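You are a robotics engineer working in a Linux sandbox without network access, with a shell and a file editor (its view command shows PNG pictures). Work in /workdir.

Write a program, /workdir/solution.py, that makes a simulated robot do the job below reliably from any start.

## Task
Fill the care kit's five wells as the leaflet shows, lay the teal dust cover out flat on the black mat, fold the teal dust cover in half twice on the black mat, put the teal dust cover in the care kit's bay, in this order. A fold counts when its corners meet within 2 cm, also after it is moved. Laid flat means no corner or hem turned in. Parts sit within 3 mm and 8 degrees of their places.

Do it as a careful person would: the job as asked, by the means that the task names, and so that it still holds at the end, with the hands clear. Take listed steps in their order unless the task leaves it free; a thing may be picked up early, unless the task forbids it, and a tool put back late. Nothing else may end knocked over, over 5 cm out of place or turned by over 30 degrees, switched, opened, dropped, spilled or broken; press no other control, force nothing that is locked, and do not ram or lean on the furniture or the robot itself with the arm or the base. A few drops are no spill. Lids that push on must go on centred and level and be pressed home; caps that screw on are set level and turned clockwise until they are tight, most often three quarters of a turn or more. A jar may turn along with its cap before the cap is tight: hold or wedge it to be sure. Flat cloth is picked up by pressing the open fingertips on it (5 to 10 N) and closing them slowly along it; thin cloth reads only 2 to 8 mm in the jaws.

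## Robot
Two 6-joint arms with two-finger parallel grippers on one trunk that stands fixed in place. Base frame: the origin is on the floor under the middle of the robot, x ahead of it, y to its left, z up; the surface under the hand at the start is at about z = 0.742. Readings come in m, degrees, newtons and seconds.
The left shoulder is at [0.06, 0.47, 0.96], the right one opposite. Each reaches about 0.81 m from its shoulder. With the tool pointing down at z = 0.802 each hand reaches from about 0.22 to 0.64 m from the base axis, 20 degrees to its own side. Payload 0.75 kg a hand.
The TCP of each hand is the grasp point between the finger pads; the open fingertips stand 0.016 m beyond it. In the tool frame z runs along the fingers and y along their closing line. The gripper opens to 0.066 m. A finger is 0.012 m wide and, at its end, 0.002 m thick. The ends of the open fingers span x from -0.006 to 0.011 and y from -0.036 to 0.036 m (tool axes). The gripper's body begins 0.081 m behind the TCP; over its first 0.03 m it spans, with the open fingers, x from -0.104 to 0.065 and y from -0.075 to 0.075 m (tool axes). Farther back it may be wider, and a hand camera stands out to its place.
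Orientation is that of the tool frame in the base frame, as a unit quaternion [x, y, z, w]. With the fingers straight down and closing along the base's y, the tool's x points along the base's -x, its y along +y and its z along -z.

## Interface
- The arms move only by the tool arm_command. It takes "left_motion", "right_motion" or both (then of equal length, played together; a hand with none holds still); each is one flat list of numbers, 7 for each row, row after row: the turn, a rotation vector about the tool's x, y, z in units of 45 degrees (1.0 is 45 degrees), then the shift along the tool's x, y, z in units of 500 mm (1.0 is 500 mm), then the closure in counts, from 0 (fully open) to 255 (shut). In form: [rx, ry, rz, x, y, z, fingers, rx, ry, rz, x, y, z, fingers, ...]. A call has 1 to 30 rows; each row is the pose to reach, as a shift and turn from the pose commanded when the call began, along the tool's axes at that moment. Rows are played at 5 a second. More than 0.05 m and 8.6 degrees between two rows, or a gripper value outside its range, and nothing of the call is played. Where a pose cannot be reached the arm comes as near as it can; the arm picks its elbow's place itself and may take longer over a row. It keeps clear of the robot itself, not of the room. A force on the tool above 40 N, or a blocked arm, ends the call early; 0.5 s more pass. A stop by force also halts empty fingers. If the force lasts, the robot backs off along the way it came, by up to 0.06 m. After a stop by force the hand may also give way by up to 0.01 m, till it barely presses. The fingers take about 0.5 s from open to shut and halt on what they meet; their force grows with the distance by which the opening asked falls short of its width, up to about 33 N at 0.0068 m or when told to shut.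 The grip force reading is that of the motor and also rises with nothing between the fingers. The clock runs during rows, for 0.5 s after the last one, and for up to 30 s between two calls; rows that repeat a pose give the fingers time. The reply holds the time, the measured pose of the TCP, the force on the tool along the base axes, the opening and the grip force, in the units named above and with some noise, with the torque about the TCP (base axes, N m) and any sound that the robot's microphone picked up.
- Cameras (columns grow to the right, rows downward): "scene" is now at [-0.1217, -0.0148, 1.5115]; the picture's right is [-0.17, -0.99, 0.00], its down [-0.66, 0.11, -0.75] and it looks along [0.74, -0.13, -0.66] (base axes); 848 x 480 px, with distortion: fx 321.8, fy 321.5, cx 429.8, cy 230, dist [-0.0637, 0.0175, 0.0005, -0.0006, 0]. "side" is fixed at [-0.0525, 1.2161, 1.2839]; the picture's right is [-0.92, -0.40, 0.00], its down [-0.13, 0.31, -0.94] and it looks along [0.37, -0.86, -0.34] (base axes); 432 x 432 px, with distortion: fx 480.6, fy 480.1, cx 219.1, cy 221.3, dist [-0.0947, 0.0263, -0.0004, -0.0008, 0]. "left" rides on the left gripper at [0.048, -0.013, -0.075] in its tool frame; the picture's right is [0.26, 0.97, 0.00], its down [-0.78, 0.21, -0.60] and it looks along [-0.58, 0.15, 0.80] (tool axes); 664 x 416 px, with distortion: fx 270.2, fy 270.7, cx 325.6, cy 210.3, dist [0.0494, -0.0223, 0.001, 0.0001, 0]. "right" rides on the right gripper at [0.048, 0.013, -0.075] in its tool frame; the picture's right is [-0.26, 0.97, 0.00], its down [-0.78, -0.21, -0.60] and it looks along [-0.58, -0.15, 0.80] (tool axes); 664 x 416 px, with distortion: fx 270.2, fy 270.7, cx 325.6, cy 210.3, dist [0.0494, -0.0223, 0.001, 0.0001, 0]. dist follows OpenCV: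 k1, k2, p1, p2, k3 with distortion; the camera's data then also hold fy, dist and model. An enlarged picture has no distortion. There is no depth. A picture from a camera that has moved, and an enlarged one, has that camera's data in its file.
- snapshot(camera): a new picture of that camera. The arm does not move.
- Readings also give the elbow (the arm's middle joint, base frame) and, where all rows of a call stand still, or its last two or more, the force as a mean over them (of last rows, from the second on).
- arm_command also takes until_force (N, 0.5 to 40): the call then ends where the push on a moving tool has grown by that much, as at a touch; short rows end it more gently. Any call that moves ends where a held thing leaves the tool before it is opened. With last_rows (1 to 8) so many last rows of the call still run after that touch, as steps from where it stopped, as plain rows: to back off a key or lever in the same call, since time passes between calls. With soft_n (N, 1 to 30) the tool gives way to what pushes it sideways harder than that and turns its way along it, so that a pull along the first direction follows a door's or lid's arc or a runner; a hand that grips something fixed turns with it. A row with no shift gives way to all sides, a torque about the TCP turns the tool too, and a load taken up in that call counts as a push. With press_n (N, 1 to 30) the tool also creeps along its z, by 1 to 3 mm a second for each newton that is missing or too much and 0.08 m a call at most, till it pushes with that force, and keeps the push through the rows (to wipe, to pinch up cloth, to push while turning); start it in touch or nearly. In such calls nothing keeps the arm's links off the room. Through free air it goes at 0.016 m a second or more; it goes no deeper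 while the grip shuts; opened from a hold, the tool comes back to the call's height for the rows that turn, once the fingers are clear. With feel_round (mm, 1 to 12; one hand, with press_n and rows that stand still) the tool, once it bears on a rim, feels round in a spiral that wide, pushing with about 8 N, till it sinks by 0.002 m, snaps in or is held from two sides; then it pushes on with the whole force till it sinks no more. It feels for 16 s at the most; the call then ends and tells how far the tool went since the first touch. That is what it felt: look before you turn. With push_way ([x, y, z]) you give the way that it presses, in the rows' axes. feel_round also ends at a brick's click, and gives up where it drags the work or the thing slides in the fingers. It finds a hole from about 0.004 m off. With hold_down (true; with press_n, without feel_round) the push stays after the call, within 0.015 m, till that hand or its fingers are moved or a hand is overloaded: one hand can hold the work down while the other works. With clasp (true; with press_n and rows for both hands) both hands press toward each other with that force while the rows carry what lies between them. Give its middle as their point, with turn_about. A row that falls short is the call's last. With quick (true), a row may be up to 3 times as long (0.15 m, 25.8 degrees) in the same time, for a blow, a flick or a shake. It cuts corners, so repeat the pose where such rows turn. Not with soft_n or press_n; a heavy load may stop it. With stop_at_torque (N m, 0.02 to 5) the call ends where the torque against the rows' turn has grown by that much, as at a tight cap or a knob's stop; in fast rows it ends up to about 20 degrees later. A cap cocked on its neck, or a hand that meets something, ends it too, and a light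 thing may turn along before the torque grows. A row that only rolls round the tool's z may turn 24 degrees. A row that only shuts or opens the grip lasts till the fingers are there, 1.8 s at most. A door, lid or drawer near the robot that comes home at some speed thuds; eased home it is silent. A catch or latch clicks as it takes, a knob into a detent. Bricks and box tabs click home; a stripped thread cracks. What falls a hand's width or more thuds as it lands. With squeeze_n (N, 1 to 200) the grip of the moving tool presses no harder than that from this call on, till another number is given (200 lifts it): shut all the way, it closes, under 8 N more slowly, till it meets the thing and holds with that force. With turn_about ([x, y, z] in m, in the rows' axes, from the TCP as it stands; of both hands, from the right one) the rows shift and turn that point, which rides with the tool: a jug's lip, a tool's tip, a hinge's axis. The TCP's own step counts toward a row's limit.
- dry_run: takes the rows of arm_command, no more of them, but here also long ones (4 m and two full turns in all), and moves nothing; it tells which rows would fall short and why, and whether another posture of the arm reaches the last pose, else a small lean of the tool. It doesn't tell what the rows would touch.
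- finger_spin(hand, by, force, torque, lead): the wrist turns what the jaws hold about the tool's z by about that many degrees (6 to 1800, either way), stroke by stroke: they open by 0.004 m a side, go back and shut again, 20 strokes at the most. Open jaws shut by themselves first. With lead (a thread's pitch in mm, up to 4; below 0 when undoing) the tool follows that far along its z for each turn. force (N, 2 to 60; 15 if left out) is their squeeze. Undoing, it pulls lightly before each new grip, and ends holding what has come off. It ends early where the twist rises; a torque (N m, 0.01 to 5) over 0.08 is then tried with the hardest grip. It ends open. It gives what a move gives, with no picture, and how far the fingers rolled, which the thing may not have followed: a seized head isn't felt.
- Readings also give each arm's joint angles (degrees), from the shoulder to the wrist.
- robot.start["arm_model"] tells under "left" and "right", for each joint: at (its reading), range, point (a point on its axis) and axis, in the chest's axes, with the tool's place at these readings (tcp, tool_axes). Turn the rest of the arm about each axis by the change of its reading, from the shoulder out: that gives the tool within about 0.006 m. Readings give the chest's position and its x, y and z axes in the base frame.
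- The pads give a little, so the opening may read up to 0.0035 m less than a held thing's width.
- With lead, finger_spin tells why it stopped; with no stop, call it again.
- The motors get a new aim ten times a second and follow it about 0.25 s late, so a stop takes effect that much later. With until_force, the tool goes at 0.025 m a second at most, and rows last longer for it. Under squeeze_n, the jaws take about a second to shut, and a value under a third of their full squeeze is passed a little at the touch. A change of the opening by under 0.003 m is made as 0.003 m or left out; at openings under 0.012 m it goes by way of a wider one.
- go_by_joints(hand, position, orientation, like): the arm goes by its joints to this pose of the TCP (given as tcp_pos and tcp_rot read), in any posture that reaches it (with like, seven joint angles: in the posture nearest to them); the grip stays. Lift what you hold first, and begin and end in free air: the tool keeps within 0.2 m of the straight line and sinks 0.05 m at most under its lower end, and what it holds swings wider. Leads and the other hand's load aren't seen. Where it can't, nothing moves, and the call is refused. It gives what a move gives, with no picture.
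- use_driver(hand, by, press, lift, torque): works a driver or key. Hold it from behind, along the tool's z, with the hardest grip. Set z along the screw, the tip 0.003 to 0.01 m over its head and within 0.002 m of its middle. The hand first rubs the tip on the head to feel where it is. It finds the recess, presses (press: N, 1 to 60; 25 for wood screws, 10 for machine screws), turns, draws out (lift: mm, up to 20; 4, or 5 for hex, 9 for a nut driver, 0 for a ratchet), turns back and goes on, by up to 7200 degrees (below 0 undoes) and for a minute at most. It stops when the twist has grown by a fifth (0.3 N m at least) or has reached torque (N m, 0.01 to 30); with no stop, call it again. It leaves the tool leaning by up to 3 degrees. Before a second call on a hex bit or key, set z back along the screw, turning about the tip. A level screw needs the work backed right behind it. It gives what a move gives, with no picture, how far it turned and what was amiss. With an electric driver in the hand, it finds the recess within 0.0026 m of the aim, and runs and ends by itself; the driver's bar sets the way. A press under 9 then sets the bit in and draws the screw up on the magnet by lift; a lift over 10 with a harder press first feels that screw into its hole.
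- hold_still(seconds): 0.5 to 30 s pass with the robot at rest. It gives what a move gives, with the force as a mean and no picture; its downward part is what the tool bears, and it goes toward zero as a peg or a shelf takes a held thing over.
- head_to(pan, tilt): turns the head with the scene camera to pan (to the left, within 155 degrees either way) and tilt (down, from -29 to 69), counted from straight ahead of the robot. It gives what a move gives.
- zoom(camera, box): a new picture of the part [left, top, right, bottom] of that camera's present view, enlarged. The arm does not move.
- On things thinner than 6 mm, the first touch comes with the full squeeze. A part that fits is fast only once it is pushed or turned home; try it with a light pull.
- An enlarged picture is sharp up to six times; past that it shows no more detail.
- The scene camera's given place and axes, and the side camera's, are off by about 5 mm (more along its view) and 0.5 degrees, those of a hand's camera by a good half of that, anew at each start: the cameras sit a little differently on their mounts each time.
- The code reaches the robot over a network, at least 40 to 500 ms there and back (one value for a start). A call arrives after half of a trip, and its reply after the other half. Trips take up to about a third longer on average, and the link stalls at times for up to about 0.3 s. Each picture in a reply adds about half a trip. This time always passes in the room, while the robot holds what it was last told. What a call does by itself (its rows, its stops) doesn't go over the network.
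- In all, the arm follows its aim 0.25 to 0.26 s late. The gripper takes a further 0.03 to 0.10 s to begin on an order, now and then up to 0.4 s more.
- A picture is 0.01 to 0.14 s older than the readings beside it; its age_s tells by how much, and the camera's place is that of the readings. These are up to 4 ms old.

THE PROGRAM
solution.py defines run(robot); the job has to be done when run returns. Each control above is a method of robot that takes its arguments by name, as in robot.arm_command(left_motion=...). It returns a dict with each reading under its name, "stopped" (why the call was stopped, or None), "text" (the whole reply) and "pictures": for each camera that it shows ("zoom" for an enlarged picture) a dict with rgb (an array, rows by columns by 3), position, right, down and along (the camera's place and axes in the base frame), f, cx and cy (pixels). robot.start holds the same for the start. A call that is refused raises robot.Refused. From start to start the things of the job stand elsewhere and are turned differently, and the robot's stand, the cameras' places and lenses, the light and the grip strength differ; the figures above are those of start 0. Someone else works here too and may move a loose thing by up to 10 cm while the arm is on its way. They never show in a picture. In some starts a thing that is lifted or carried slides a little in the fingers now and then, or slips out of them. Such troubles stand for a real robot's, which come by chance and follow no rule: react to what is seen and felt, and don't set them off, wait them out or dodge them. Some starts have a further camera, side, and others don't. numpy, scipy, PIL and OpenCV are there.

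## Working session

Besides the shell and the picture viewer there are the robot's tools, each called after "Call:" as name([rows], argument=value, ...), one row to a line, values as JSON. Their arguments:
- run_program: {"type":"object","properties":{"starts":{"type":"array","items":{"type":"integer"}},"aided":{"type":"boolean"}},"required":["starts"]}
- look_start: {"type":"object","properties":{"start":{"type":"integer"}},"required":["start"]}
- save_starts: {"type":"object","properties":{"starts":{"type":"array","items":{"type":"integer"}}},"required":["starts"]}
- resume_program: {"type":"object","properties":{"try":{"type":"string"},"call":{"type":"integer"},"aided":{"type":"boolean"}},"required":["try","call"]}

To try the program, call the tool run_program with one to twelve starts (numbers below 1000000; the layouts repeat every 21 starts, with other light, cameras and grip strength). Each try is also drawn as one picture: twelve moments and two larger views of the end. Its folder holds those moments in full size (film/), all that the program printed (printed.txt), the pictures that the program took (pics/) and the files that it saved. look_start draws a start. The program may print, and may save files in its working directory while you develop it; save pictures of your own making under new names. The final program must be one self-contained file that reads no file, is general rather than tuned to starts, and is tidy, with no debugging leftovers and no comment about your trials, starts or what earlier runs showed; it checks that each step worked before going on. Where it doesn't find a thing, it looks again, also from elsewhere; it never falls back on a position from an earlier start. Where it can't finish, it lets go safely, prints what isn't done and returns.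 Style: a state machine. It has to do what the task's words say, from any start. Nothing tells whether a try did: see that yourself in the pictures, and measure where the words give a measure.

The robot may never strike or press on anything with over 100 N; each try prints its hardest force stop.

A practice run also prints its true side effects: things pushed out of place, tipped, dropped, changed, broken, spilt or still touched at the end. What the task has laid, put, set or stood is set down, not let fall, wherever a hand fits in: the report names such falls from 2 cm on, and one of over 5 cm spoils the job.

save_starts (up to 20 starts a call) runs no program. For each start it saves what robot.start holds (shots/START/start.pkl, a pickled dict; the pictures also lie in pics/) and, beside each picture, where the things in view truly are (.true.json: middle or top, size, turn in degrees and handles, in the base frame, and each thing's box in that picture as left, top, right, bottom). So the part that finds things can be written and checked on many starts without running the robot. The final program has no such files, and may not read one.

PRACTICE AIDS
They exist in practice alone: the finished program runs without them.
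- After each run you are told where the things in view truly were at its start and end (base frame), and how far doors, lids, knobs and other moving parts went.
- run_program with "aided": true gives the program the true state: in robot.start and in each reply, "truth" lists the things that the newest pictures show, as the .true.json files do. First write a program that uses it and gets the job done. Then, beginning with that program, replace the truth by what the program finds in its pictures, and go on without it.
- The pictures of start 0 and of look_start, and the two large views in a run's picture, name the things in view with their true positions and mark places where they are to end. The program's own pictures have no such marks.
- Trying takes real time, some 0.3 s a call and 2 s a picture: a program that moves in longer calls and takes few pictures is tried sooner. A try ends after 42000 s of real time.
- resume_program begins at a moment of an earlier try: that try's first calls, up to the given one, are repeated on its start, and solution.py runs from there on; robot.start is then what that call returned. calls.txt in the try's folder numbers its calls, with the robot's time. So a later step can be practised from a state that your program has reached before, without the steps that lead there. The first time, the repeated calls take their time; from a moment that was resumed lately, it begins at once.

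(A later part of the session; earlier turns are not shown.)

```bash
cd /workdir/dev; cat exp8.py run8.py devkit.py mk.sh mock8.py view.py
```

```text
def first(g): return next(iter(g),None)
def shot(job,tag,pts): keep(job,job.rig.enlarge(np.array(pts)),tag); print(tag,corners_txt(job.rig.robot))
def pair_of(rig,options):
    options={n:list(o) for n,o in options.items()}
    for a,b in sorted(itertools.product(options['left'],options['right']),key=lambda p:p[0].cost+p[1].cost):
        if between_hands(a.pose(),b.pose(),a.opening)>.02: return dict(left=a,right=b)
def edge_of(cloth,point,out):
    st=np.arange(-.05,.05,.0005); return point+out*st[cloth.inside(point+st[:,None]*out)>0].max()
def held_path(rig,plans,steps,spread=0.0):
    # steps: (middle xy, rise, turn)
    mid=np.mean([p.pose(0,0)[0]+p.pose(0,0)[1]@TIP for p in plans.values()],0)
    paths={}
    for n,p in plans.items():
        pos,axes=p.pose(0,0); off=pos+axes@TIP-mid; off[:2]+=unit(off[:2])*spread/2
        paths[n]=[leaned(rig[n],at(xy,mid[2]+rise)+rot(UP*math.radians(t))@off,rot(UP*math.radians(t))@axes,.585) for xy,rise,t in steps]
    return paths
def moved(plan,finger,turn,base):
    p=copy.copy(plan); p.azimuth+=turn; p.base=base; p.point=finger-p.still*way(p.azimuth+90)*p.opening/2; return p
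def finger_of(p): return p.point+p.still*way(p.azimuth+90)*p.opening/2
def unpinch(rig,plans,rise,sweep=0):
    P={n:[leaned(rig[n],p.pose(rise+.003*s,.066*s)[0]+p.pose(0,.066*s)[1]@TIP,p.pose(0,.066*s)[1],.587) for s in (.25,.5,.75,1)] for n,p in plans.items()}
    rig.move(P,speed=.018,opening=.066); hook('open',rig,plans)
    if sweep:
        rig.move({n:[(P[n][-1][0]+at(-p.still*way(p.azimuth+90)*d,z),P[n][-1][1]) for d,z in ((.002,.002),(.055,.002))] for n,p in plans.items()},speed=.04)
    rig.move({n:[leaned(rig[n],rig[n].tip+.06*UP,rig[n].pose[1],.587)] for n in plans},speed=.08)
def crease1(job):
    rig=job.rig; cloth=job.see_cloth('flat'); nl,fl,fr,nr=cloth.corners(); box=cloth.box(); c=job.mat.centre
    across=unit(box[1]-box[0]); along=unit(box[0]-box[3]); opts={}
    for name,near,far in (('left',nl,fl),('right',nr,fr)):
        out=SIDE[name]*along; edge=edge_of(cloth,(near+far)/2-.005*across,out)
        opts[name]=pinch_options(rig[name],edge-out*.014,heading(across),.06,(1,1),0,job.blocks)
    plans=pair_of(rig,opts)
    held=pinch(rig,plans,job.blocks); print('held',held)
    if len(held)<2: return False
    s=-np.sign(c[1]); phi=s*24; n=way(phi); turn=phi-heading(across)
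    end=c+[-.028,np.clip(-.14*s-c[1],-.01,.01)]+.072*n; mid=(plans['left'].point+plans['right'].point)/2; top=.128
    carry(rig,held_path(rig,plans,[(mid,.1,0),(end-n*(top+.012),top+.045,turn)],.003),.1)
    rig.wait(.7); shot(job,'hung',[[.3,c[1]-.26,.95],[.5,c[1]+.26,.95],[.5,c[1]-.26,.95],[.3,c[1],.74]])
    carry(rig,held_path(rig,plans,[(end-n*b,z,turn) for b,z in ((top+.007,top+.01),(.026,.035),(.007,.013),(0,.007))],.003),.08)
    print('laid',corners_txt(rig.robot))
    let_go(rig,{h:n for h in HANDS},.05)
    job.park(); job.see_cloth('fold1'); return True
def strip_axes(cloth):
    (cx,cy),(w,h),a=cv2.minAreaRect(cloth.points.astype(np.float32)); u=way(a if w>h else a+90)
    return np.array([cx,cy]),u,max(w,h),min(w,h)
def plait(job,rise,sweep,W=.052):
    rig=job.rig; cloth=job.see_cloth('strip'); c=job.mat.centre; s=-np.sign(c[1])
    mid,u,L,B=strip_axes(cloth); u=u*np.sign(u[1]*-s); n=normal_of(u)*s  # u: from the held end into the strip, n: toward the crease
    near,far=('right','left') if s>0 else ('left','right'); opts={}; print('strip',mid,u,L,B)
    for name,sg,inset in ((near,-1,.02),(far,1,.022)):
        side=edge_of(cloth,mid-u*(L/2-.04)+sg*n*B/2,sg*n); end=edge_of(cloth,side-sg*n*inset-u*.04,-u)
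        opts[name]=[p for p in pinch_options(rig[name],end+u*(W/2-.007),heading(u),W,(0,2),1,job.blocks) if SIDE[name]*wrap(p.azimuth-heading(u))<0]
    plans=pair_of(rig,opts); print(plans)
    held=pinch(rig,plans,job.blocks); print('held',held)
    if len(held)<2: return False
    F=np.mean([finger_of(p) for p in plans.values()],0); turn=-heading(u); y=np.clip(-.07,c[1]-.158,c[1]+.158); x=c[0]-.172; hang=CLOTH[1]-W+.007
    carry(rig,held_path(rig,plans,[(F+.06*u,.14,0),((F+.12*u+[x,y])/2,.3,turn/2),([x,y],hang+.035,turn)]),.13)
    rig.wait(1.0); shot(job,'hung2',[[.3,-.2,1.2],[.3,.2,1.2],[.3,0,.72]])
    carry(rig,held_path(rig,plans,[([x+a,y],z,turn) for a,z in ((.004,hang+.005),(.225,.172))]),.1)
    cloth=job.see_cloth('half')
    P=cloth.points; sg=-s  # side of the hems
    tipH=P[np.argmax(P@unit([-1,sg]))]; tipC=P[np.argmax(P@unit([-1,-sg]))]; print('free end',tipH,tipC)
    e=unit(tipC-tipH); d=normal_of(e)*np.sign(normal_of(e)[0]); turn=heading(d)-heading(u)
    apart=length(finger_of(plans[near])-finger_of(plans[far]))
    goal={near:tipH+e*.02+d*(W-.007),far:tipH+e*(.02+apart)+d*(W-.007)}; G=(goal[near]+goal[far])/2
    carry(rig,held_path(rig,plans,[(G+d*a,z,turn) for a,z in ((.11,.13),(.045,.06),(.014,.025),(.003,.012+rise))]),.08)
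    ends={h:moved(plans[h],goal[h],turn,MAT_Z+.004) for h in HANDS}
    rig.move({h:[p.pose(rise,0)] for h,p in ends.items()},speed=.03)
    for h in HANDS: status(rig,h,ends[h].pose(rise,0),'  placed')
    print('placed',corners_txt(rig.robot))
    unpinch(rig,ends,rise,sweep)
    job.park(); job.see_cloth('fold2'); return True
def stow(job,rise,W=.06):
    rig=job.rig; cloth=job.see_cloth('packet'); mid,u,L,B=strip_axes(cloth); u=u*np.sign(u[0]); print('packet',mid,u,L,B); n=normal_of(u)
    p=mid+u*(L/2-.04); p=(edge_of(cloth,p+n*B/2,n)+edge_of(cloth,p-n*B/2,-n))/2; end=edge_of(cloth,p+u*.03,u)
    plan=first(pinch_options(rig['right'],end-u*(W/2-.008),heading(u),W,(4,0),-1,job.blocks)); plans={'right':plan}
    if not pinch(rig,plans,job.blocks): return False
    F=finger_of(plan); turn=-heading(u); x,y=job.bay; hang=.22-W+.008
    carry(rig,held_path(rig,plans,[(F-u*.03,.1,0),(F-u*.05,hang+.11,0),([x-.07,y+.12],hang+.12,turn),([x-.085,y],hang+.1,turn),([x-.1,y],hang+.035,turn)]),.12)
    rig.wait(1.0); shot(job,'hung3',[[.3,y-.2,1.0],[.3,y+.2,1.0],[.3,y,.72],[.66,y,.8]])
    G=np.array([x-.103+hang,y])
    carry(rig,held_path(rig,plans,[(G-[b,0],z,turn) for b,z in ((hang-.005,hang+.008),(.035,.04),(.01,.016),(0,.006+rise))]),.08)
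    ends={'right':moved(plan,G,turn,MAT_Z+.002)}; print('placed',corners_txt(rig.robot))
    unpinch(rig,ends,rise)
    job.park(); hook('bay',job); return True
def run(robot):
    global JOB
    t0=time.time(); spy,job,rig=quick_setup(robot); JOB=job; job.blocks=dev_blocks(job); job.bay=job.mat.centre+[.035,-.395]; rig.look('scene')
    V=variant('e8'); print('variant',V); st=job.kw['state']; PICS.update(down=False,lift=True,open=True)
    try:
        if st=='fold_once' and crease1(job): st='fold_twice'; ckpt(job,state=st); print('== CKPT',spy.n)
        if st=='fold_twice' and plait(job,0.0,0): st='stow'; ckpt(job,state=st); print('== CKPT',spy.n)
        if st=='stow': stow(job,0.0)
    except Exception:
        import traceback; print(traceback.format_exc())
    print(time.time()-t0)

# ================= DEV
import pickle, time, os, json, io, glob
np.set_printoptions(precision=4,suppress=True,linewidth=200)
class Spy:
    def __init__(s,robot): s._r=robot; s.start=robot.start; s.Refused=robot.Refused; s.n=0; s.truth=robot.start.get('truth'); s.t=robot.start.get('t',0); s.last=robot.start
    def __getattr__(s,k):
        f=getattr(s._r,k)
        def g(**kw):
            s.n+=1; r=f(**kw)
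            if r.get('truth'): s.truth=r['truth']
            if 't' in r: s.t=r['t']; s.last=r
            if r.get('stopped'): print('   [stopped]',s.n,r['stopped'])
            for key in r:
                if 'short' in key or 'sound' in key or 'hear' in key: print('   [reply]',s.n,key,r[key])
            return r
        return g
    def thing(s,n):
        for t in s.truth or []:
            if n in t['name']: return t
LOG=[]
def keep(job,cam,tag,**kw):
    d=dict(cam.__dict__); d.update(tag=tag,n=job.rig.robot.n,truth=job.rig.robot.truth,poses={h:(*job.rig[h].pose,job.rig[h].opening) for h in HANDS},**kw)
    with open('log.pkl','ab') as f: pickle.dump(d,f)
    return cam
def start_key(robot):
    s=robot.start['pictures']['scene']; return '%.1f_%.1f_%.1f'%(s['f'],s['cx'],s['cy'])
def ckpt(job,**kw):
    rig=job.rig; spy=rig.robot; rig.robot=None; head=rig.head
    if head is not None: rig.head=copy.copy(head); rig.head.rgb=None
    with open('ckpt_%d.pkl'%spy.n,'wb') as f: pickle.dump(dict(key=np.r_[spy.t,spy.last['left_tcp_pos'],spy.last['right_tcp_pos']],n=spy.n,blob=dumps(job),kw=kw),f)
    rig.robot=spy; rig.head=head
class _P(pickle.Pickler):
    def persistent_id(s,o):
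        if isinstance(o,type) and globals().get(o.__name__) is o and o.__module__==Job.__module__: return o.__name__
class _U(pickle.Unpickler):
    def persistent_load(s,n): return globals()[n]
def dumps(o):
    b=io.BytesIO(); _P(b,protocol=2).dump(o); return b.getvalue()
def loads(b): return _U(io.BytesIO(b)).load()
def resumed(robot):
    st=robot.start; key=np.r_[st['t'],st['left_tcp_pos'],st['right_tcp_pos']]; best=None
    for fn in glob.glob('/workdir/runs/*/ckpt_*.pkl'):
        d=pickle.load(open(fn,'rb')); e=abs(d['key']-key)@np.r_[.01,np.ones(6)]
        if best is None or e<best[0]: best=e,fn,d
    print('resumed from',best[:2]); job=loads(best[2]['blob']); spy=Spy(robot); spy.n=best[2]['n']; job.rig.robot=spy; job.rig.note(dict(st,stopped=None)); job.kw=best[2]['kw']
    return spy,job,job.rig
def use_cal(job,fn):
    d=pickle.load(open(fn,'rb')); rig=job.rig
    for h in HANDS: rig[h].fit=d[h]
    job.mat=Mat(*d['mat']); rig.head_turn,rig.head_shift=d['head']; rig.look('scene')
def quick_setup(robot):
    if robot.start['t']>0: return resumed(robot)
    spy=Spy(robot); job=Job(spy); rig=job.rig; fn='/workdir/dev/cache/cal_%s.pkl'%start_key(robot)
    job.survey()
    if os.path.exists(fn): use_cal(job,fn)
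    else:
        job.calibrate(); d={h:rig[h].fit for h in HANDS}; d['mat']=(job.mat.centre,job.mat.turn); d['head']=(rig.head_turn,rig.head_shift)
        pickle.dump(d,open('cal_%s.pkl'%start_key(robot),'wb'))
    return spy,job,rig
def dev_blocks(job):
    c=job.mat.centre
    return [Block(c+[0,-.395],.774,half=(.188,.12)),Block(c+[-.148,-.39],.842,.02,half=(0,.07)),Block(c+[.33,0.03],.85,half=(.1,.25)),Block(c+[.37,0.03],1.01,half=(.08,.25))]
def own(spy): return np.array(spy.thing('cover')['own_corners'])
def status(rig,h,goal=None,tag=''):
    a=rig[h]; p,R=a.pose
    print('%s n%d t%.1f %s tip'%(tag,rig.robot.n,rig.robot.t,h[0]),a.tip,'' if goal is None else 'err %s %s dq %s'%(((p-goal[0])*1e3).round(1),np.degrees(rotvec(R@goal[1].T)).round(1),np.degrees(a.q-a.solve(*goal,a.q)).round(2)),'F',a.force,'w',a.opening,lean(rig,h))

import builtins
def print(*a,**k):
    with open('out.txt','a') as f: builtins.print(*a,**k,file=f)
def cover(spy):
    t=spy.thing('cover')
    return None if t is None else 'open %.2f top %.3f corners %s'%(t['lies_open'],t['top_z'],t['own_corners'])
_send=Rig.send
def _logged_send(self,tracks,**o):
    ok=_send(self,tracks,**o)
    with open('joints.pkl','ab') as f:
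        pickle.dump(dict(n=self.robot.n,ok=ok,moved=list(tracks),**{h:(self[h].aim.copy(),self[h].q.copy(),self[h].force,np.array(self.robot.last[h+'_torque']),self[h].adrift,self[h].jacobian(*[self[h].chain(self[h].q)[i] for i in (0,2,3)]),self[h].load(*[self[h].chain(self[h].q)[i] for i in (0,2,3)])) for h in HANDS}),f)
    return ok
Rig.send=_logged_send
def variant(tag):
    for k in range(100):
        try: os.mkdir('/workdir/dev/cache/var_%s_%d'%(tag,k)); return k
        except FileExistsError: pass
def lean(rig,h): R=rig[h].pose[1]; return 'bank %.2f tilt %.2f'%(np.degrees(np.arcsin(R[2,1])),np.degrees(np.arcsin(R[2,0])))
def corners_txt(spy):
    t=spy.thing('cover')
    if t is None: return None
    C=np.array(t['own_corners']); return 'open %.2f top %.3f %s sides %s diag %s'%(t['lies_open'],t['top_z'],C.tolist(),length(C-np.roll(C,-1,0)).round(3),length(C[:2]-C[2:]).round(3))
PICS={'hover':False,'down':True,'lift':True}
def hook(kind,*a):
    if kind in('hover','down','shut','lift'):
        rig,P=a
        for h,p in P.items():
            if kind=='hover': print('  PINCH',h,'cost %.2f'%p.cost,p.point,'w %.3f az %.0f tilt %.0f'%(p.opening,p.azimuth,p.tilt),p.layers,p.still)
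            else: status(rig,h,None,'  '+kind+' off %s'%((rig[h].pose[0]-p.pose(.035*(kind=='lift'),None if kind=='down' else 0)[0])*1e3).round(1))
            if PICS.get(kind): keep(JOB,rig.look(h),kind+h[0])
    elif kind=='open':
        rig,P=a; print('  opened',corners_txt(rig.robot))
        for h in P: keep(JOB,rig.look(h),kind+h[0])
    elif kind=='see':
        job,cam,tag=a; keep(job,cam,tag); print('SEE',tag,job.rig.robot.n,corners_txt(job.rig.robot),'area',job.cloth and round(job.cloth.area,4))
    elif kind=='hung':
        job=a[0]; y=job.mat.centre[1]; keep(job,job.rig.enlarge(np.array([[.27,y-.28,1.09],[.27,y+.28,1.09],[.27,y,.74]])),'hung'); print('HUNG',corners_txt(job.rig.robot),[job.rig[h].opening for h in HANDS])
    elif kind=='folded':
        job,goals=a
        for h in goals: status(job.rig,h,None,'  folded goal %s'%goals[h]); keep(job,job.rig.look(h),'folded'+h[0])
        print('  ',corners_txt(job.rig.robot))
    elif kind=='bay':
        job=a[0]; x,y=job.bay; keep(job,job.rig.enlarge(at([[x-.25,y-.16],[x-.25,y+.16],[x+.2,y-.16],[x+.2,y+.16]],MAT_Z)),'bay'); print('BAY',corners_txt(job.rig.robot))
def drive(job,state,limit):
    global JOB; JOB=job; spy=job.rig.robot
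    while state and spy.t<limit:
        print('== STATE',state,spy.n,'t %.0f'%spy.t); ckpt(job,state=state)
        try: state=getattr(job,state)()
        except Slip as e: print('SLIP',e); state='recover'
        except Trouble as e: print('TROUBLE',e); state='recover' if state!='recover' else None
    print('== END',state,spy.n,spy.t); ckpt(job,state=state)
#!/bin/sh
cd /workdir/dev; cat p[0-8]*.py devkit.py "$@" > ../solution.py; python3 -m py_compile ../solution.py && echo built
from mock import *
import off
exec(open('exp8.py').read(),off.__dict__)
off.shot=lambda *a:None; off.corners_txt=lambda *a:''; off.status=lambda *a:None
def hook(kind,*a):
    if kind=='hover':
        for h,p in a[1].items(): print('  PINCH',h,'cost %.2f'%p.cost,p.point,'az %.0f tilt %.0f'%(p.azimuth,p.tilt))
off.hook=hook
for c in (.12,.07,-.08,-.18):
    m,job=make(0,c); s=-np.sign(c); print('=====',c)
    def see(tag):
        y=np.clip(-.07,c-.158,c+.158)
        if tag=='flat': P=rect(.31,.61,c-.22,c+.22)
        elif tag in('fold1','strip'):
            phi=s*24; P=rect(-.075,.075,-.22,.22)@np.array([way(phi),way(phi+90)])+[.452,c+np.clip(-.14*s-c,-.01,.01)]
        else: P=rect(.305,.525,y-.075,y+.075)
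        job.cloth=find_cloth(top_camera(P,c)); return job.cloth
    job.see_cloth=see
    try:
        for f in (lambda:off.crease1(job),lambda:off.plait(job,0,1),lambda:off.stow(job,0)):
            k0=len(m.trace); f()
            g=min([hand_gap(m.A[h].chain(r[h])[:2],.03,job.blocks[1:]) for r in m.trace[k0::2] for h in HANDS]+[1]); b=min([between_hands(*[m.A[h].chain(r[h])[:2] for h in HANDS]) for r in m.trace[k0::2]]+[1])
            print('   t%.0f gap %.0f between %.0f'%(m.t,g*1e3,b*1e3))
    except Exception: traceback.print_exc(limit=-4)
import sys,pickle,glob,re,numpy as np,cv2
def load(run):
    L=[]
    with open(f'/workdir/runs/{run}/log.pkl','rb') as f:
        while True:
            try: L.append(pickle.load(f))
            except EOFError: return L
def sheet(ims,n,w,out='a.png'):
    T=[]
    for tag,im in ims:
        h=int(w*482/848); s=min(w/im.shape[1],h/im.shape[0]); r=cv2.resize(im,None,fx=s,fy=s,interpolation=cv2.INTER_AREA); c=np.zeros((h,w,3),np.uint8); c[:r.shape[0],:r.shape[1]]=r[:h,:w]
        cv2.putText(c,tag,(3,13),0,.45,(255,0,0),1); T.append(c)
    while len(T)%n: T.append(T[0]*0)
    cv2.imwrite('/workdir/pics/'+out,np.vstack([np.hstack(T[i:i+n]) for i in range(0,len(T),n)])[...,::-1])
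if __name__=='__main__':
    pat,n,w=sys.argv[1],int(sys.argv[2]),int(sys.argv[3]); ims=[]
    for run in sys.argv[4:]:
        for e in load(run):
            if re.search(pat,e['tag']): ims.append((f"{run.split('start')[1]}:{e['n']} {e['tag']}",e.get('drawn',e['rgb'])))
    sheet(ims,n,w); print(len(ims))
```

```bash
cd /workdir; cat runs/015_start3/out.txt | cut -c1-330; python3 dev/view.py 'strip|hung2|half|fold2' 2 848 015_start3
```

```text
resumed from (np.float64(0.0027000000000002044), '/workdir/runs/012_start3/ckpt_82.pkl')
variant 0
SEE flat 84 open 0.97 top 0.758 [[0.596, 0.156, 0.743], [0.296, 0.138, 0.754], [0.334, -0.293, 0.748], [0.636, -0.273, 0.758]] sides [0.301 0.433 0.303 0.431] diag [0.52  0.533] area 0.1341
  PINCH left cost 0.30 [0.4435 0.1329] w 0.060 az -85 tilt 0 (1, 1) 0
  PINCH right cost 0.75 [ 0.4846 -0.2688] w 0.060 az 95 tilt 0 (1, 1) 0
  down off [ 0.4 -1.1 -1.2] n86 t183.1 l tip [0.4439 0.1317 0.7418]  F [-0.2  0.4  5.1] w 0.0582 bank 0.01 tilt -0.24
  down off [ 0.3 -0.   0.1] n86 t183.1 r tip [ 0.4849 -0.2688  0.7431]  F [ 5.8  2.5 11.6] w 0.0603 bank -0.08 tilt -0.03
  shut off [-0.7 -1.3 -0.7] n87 t187.0 l tip [0.4429 0.1316 0.7423]  F [ 2.8 -3.1 -1. ] w 0.0101 bank -0.05 tilt -0.07
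  shut off [-0.4  0.5  0.5] n87 t187.0 r tip [ 0.4842 -0.2683  0.7435]  F [ 1.7 -0.1  0.6] w 0.0023 bank -0.02 tilt 0.14
  lift off [ 0.2 -0.6  0.6] n89 t189.3 l tip [0.4438 0.1323 0.7786]  F [-0.7 -0.2 -7.9] w 0.0101 bank 0.05 tilt -0.10
  lift off [-0.1  1.2 -0.7] n90 t189.3 r tip [ 0.4845 -0.2676  0.7773]  F [-2.1 -0.6 -8.1] w 0.0023 bank 0.21 tilt -0.00
held ['left', 'right']
hung open 0.12 top 0.933 [[0.29, 0.083, 0.779], [0.279, 0.074, 0.793], [0.47, -0.317, 0.793], [0.501, -0.293, 0.769]] sides [0.02  0.435 0.046 0.431] diag [0.439 0.43 ]
laid open 0.47 top 0.766 [[0.309, 0.091, 0.743], [0.311, 0.084, 0.764], [0.497, -0.309, 0.756], [0.496, -0.3, 0.743]] sides [0.022 0.435 0.016 0.433] diag [0.442 0.427]
SEE fold1 100 open 0.48 top 0.760 [[0.309, 0.09, 0.743], [0.317, 0.089, 0.76], [0.497, -0.308, 0.755], [0.496, -0.3, 0.743]] sides [0.019 0.436 0.014 0.433] diag [0.44  0.429] area 0.0668
== CKPT 100
SEE strip 101 open 0.48 top 0.760 [[0.309, 0.09, 0.743], [0.317, 0.089, 0.76], [0.497, -0.308, 0.755], [0.496, -0.3, 0.743]] sides [0.019 0.436 0.014 0.433] diag [0.44  0.429] area 0.0668
strip [ 0.4631 -0.0846] [ 0.4016 -0.9158] 0.44176730513572693 0.16587543487548828
{'left': <<run_path>.Pinch object at 0x7f2512791760>, 'right': <<run_path>.Pinch object at 0x7f2512791ac0>}
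  PINCH left cost 3.26 [0.4379 0.1182] w 0.052 az -156 tilt 28 (0, 2) 1
  PINCH right cost 2.09 [0.342  0.0783] w 0.052 az 24 tilt 34 (2, 0) -1
  down off [ 1.2 -1.6 -0.4] n104 t223.2 l tip [0.4393 0.1166 0.7457]  F [-16.8  10.9   7.1] w 0.0506 bank 3.16 tilt -27.52
  down off [-0.   0.5  0. ] n104 t223.2 r tip [0.342  0.0789 0.7466]  F [ -5.1 -16.2   8.7] w 0.0524 bank -2.44 tilt -34.10
  shut off [-0.2  1.1 -0.1] n105 t231.9 l tip [0.4466 0.0993 0.7468]  F [-5.9  3.8  0. ] w 0.0037 bank 6.66 tilt -27.67
  shut off [0.3 0.5 0.7] n105 t231.9 r tip [0.3512 0.0587 0.748 ]  F [0.6 1.7 0.1] w 0.0035 bank -6.78 tilt -33.84
  lift off [ 0.4 -0.  -0.6] n107 t234.2 l tip [0.4472 0.0981 0.7812]  F [-0.7  1.4 -7.7] w 0.0037 bank 6.69 tilt -27.68
  lift off [ 0.4 -0.2 -0.9] n108 t234.2 r tip [0.3513 0.058  0.7814]  F [ 8.7 20.8 -8.4] w 0.0035 bank -6.84 tilt -33.80
held ['left', 'right']
hung2 open 0.06 top 1.213 [[0.296, -0.152, 1.172], [0.29, -0.122, 1.213], [0.353, -0.212, 0.804], [0.314, -0.204, 0.805]] sides [0.051 0.423 0.04  0.371] diag [0.377 0.417]
SEE half 114 open 0.27 top 0.953 [[0.522, -0.152, 0.913], [0.514, -0.122, 0.953], [0.368, -0.17, 0.743], [0.355, -0.183, 0.749]] sides [0.051 0.26  0.019 0.236] diag [0.23  0.266] area 0.0717
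free end [ 0.3529 -0.1806] [ 0.2895 -0.0804]
  placed n116 t251.2 l tip [ 0.3223 -0.0544  0.7523] err [ 0.9 -0.4  1.4] [-0.3 -0.   0.1] dq [-0.1  -0.13  0.02  0.04 -0.17 -0.01] F [-3.1 10.1  5.7] w 0.0035 bank 6.77 tilt -28.03
  placed n116 t251.2 r tip [ 0.3769 -0.14    0.7528] err [0.1 1.7 1.5] [ 0.1 -0.   0.2] dq [ 0.17 -0.05 -0.31 -0.21  0.24  0.25] F [4.4 4.7 6.9] w 0.0032 bank -6.94 tilt -33.75
placed open 0.21 top 0.799 [[0.386, -0.172, 0.749], [0.366, -0.15, 0.788], [0.367, -0.171, 0.743], [0.354, -0.184, 0.746]] sides [0.049 0.05  0.019 0.034] diag [0.02  0.055]
  opened open 0.21 top 0.783 [[0.345, -0.207, 0.754], [0.338, -0.183, 0.78], [0.352, -0.178, 0.743], [0.334, -0.195, 0.743]] sides [0.036 0.04  0.025 0.02 ] diag [0.032 0.039]
SEE fold2 122 open 0.20 top 0.780 [[0.347, -0.208, 0.761], [0.334, -0.184, 0.771], [0.352, -0.178, 0.743], [0.334, -0.195, 0.743]] sides [0.029 0.034 0.025 0.026] diag [0.035 0.03 ] area 0.0267
== CKPT 122
SEE packet 123 open 0.20 top 0.780 [[0.347, -0.208, 0.761], [0.334, -0.184, 0.771], [0.352, -0.178, 0.743], [0.334, -0.195, 0.743]] sides [0.029 0.034 0.025 0.026] diag [0.035 0.03 ] area 0.0267
packet [ 0.3682 -0.133 ] [ 0.2484 -0.9687] 0.20158495008945465 0.1805245578289032
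  PINCH right cost 0.09 [ 0.3898 -0.2082] w 0.060 az 14 tilt 0 (0, 4) 1
  down off [-0.1 -0.4 -0.6] n125 t269.8 r tip [ 0.3897 -0.2087  0.7452]  F [-0.5 -1.7 10.1] w 0.0596 bank 6.00 tilt -0.00
  shut off [-1.2 -1.4 -2.2] n126 t273.7 r tip [ 0.383  -0.1884  0.7459]  F [ 2.5  1.8 -0.4] w 0.0018 bank 6.66 tilt 0.49
  lift off [-0.2 -0.3 -1.1] n128 t275.9 r tip [ 0.384  -0.1872  0.782 ]  F [-1.9 -2.3 -9.3] w 0.0018 bank 6.83 tilt 0.33
hung3 open 0.13 top 0.975 [[0.472, -0.416, 0.774], [0.484, -0.396, 0.745], [0.46, -0.473, 0.745], [0.495, -0.484, 0.834]] sides [0.037 0.081 0.096 0.094] diag [0.065 0.126]
placed open 0.24 top 0.811 [[0.462, -0.381, 0.754], [0.486, -0.397, 0.745], [0.453, -0.469, 0.745], [0.487, -0.467, 0.745]] sides [0.03  0.079 0.034 0.09 ] diag [0.089 0.07 ]
  opened open 0.25 top 0.808 [[0.462, -0.38, 0.757], [0.486, -0.396, 0.745], [0.452, -0.469, 0.745], [0.487, -0.468, 0.745]] sides [0.031 0.081 0.035 0.092] diag [0.09  0.072]
BAY open 0.25 top 0.808 [[0.462, -0.38, 0.757], [0.486, -0.396, 0.745], [0.452, -0.469, 0.745], [0.487, -0.468, 0.745]] sides [0.031 0.081 0.035 0.092] diag [0.09  0.072]
821.8244366645813
4
```

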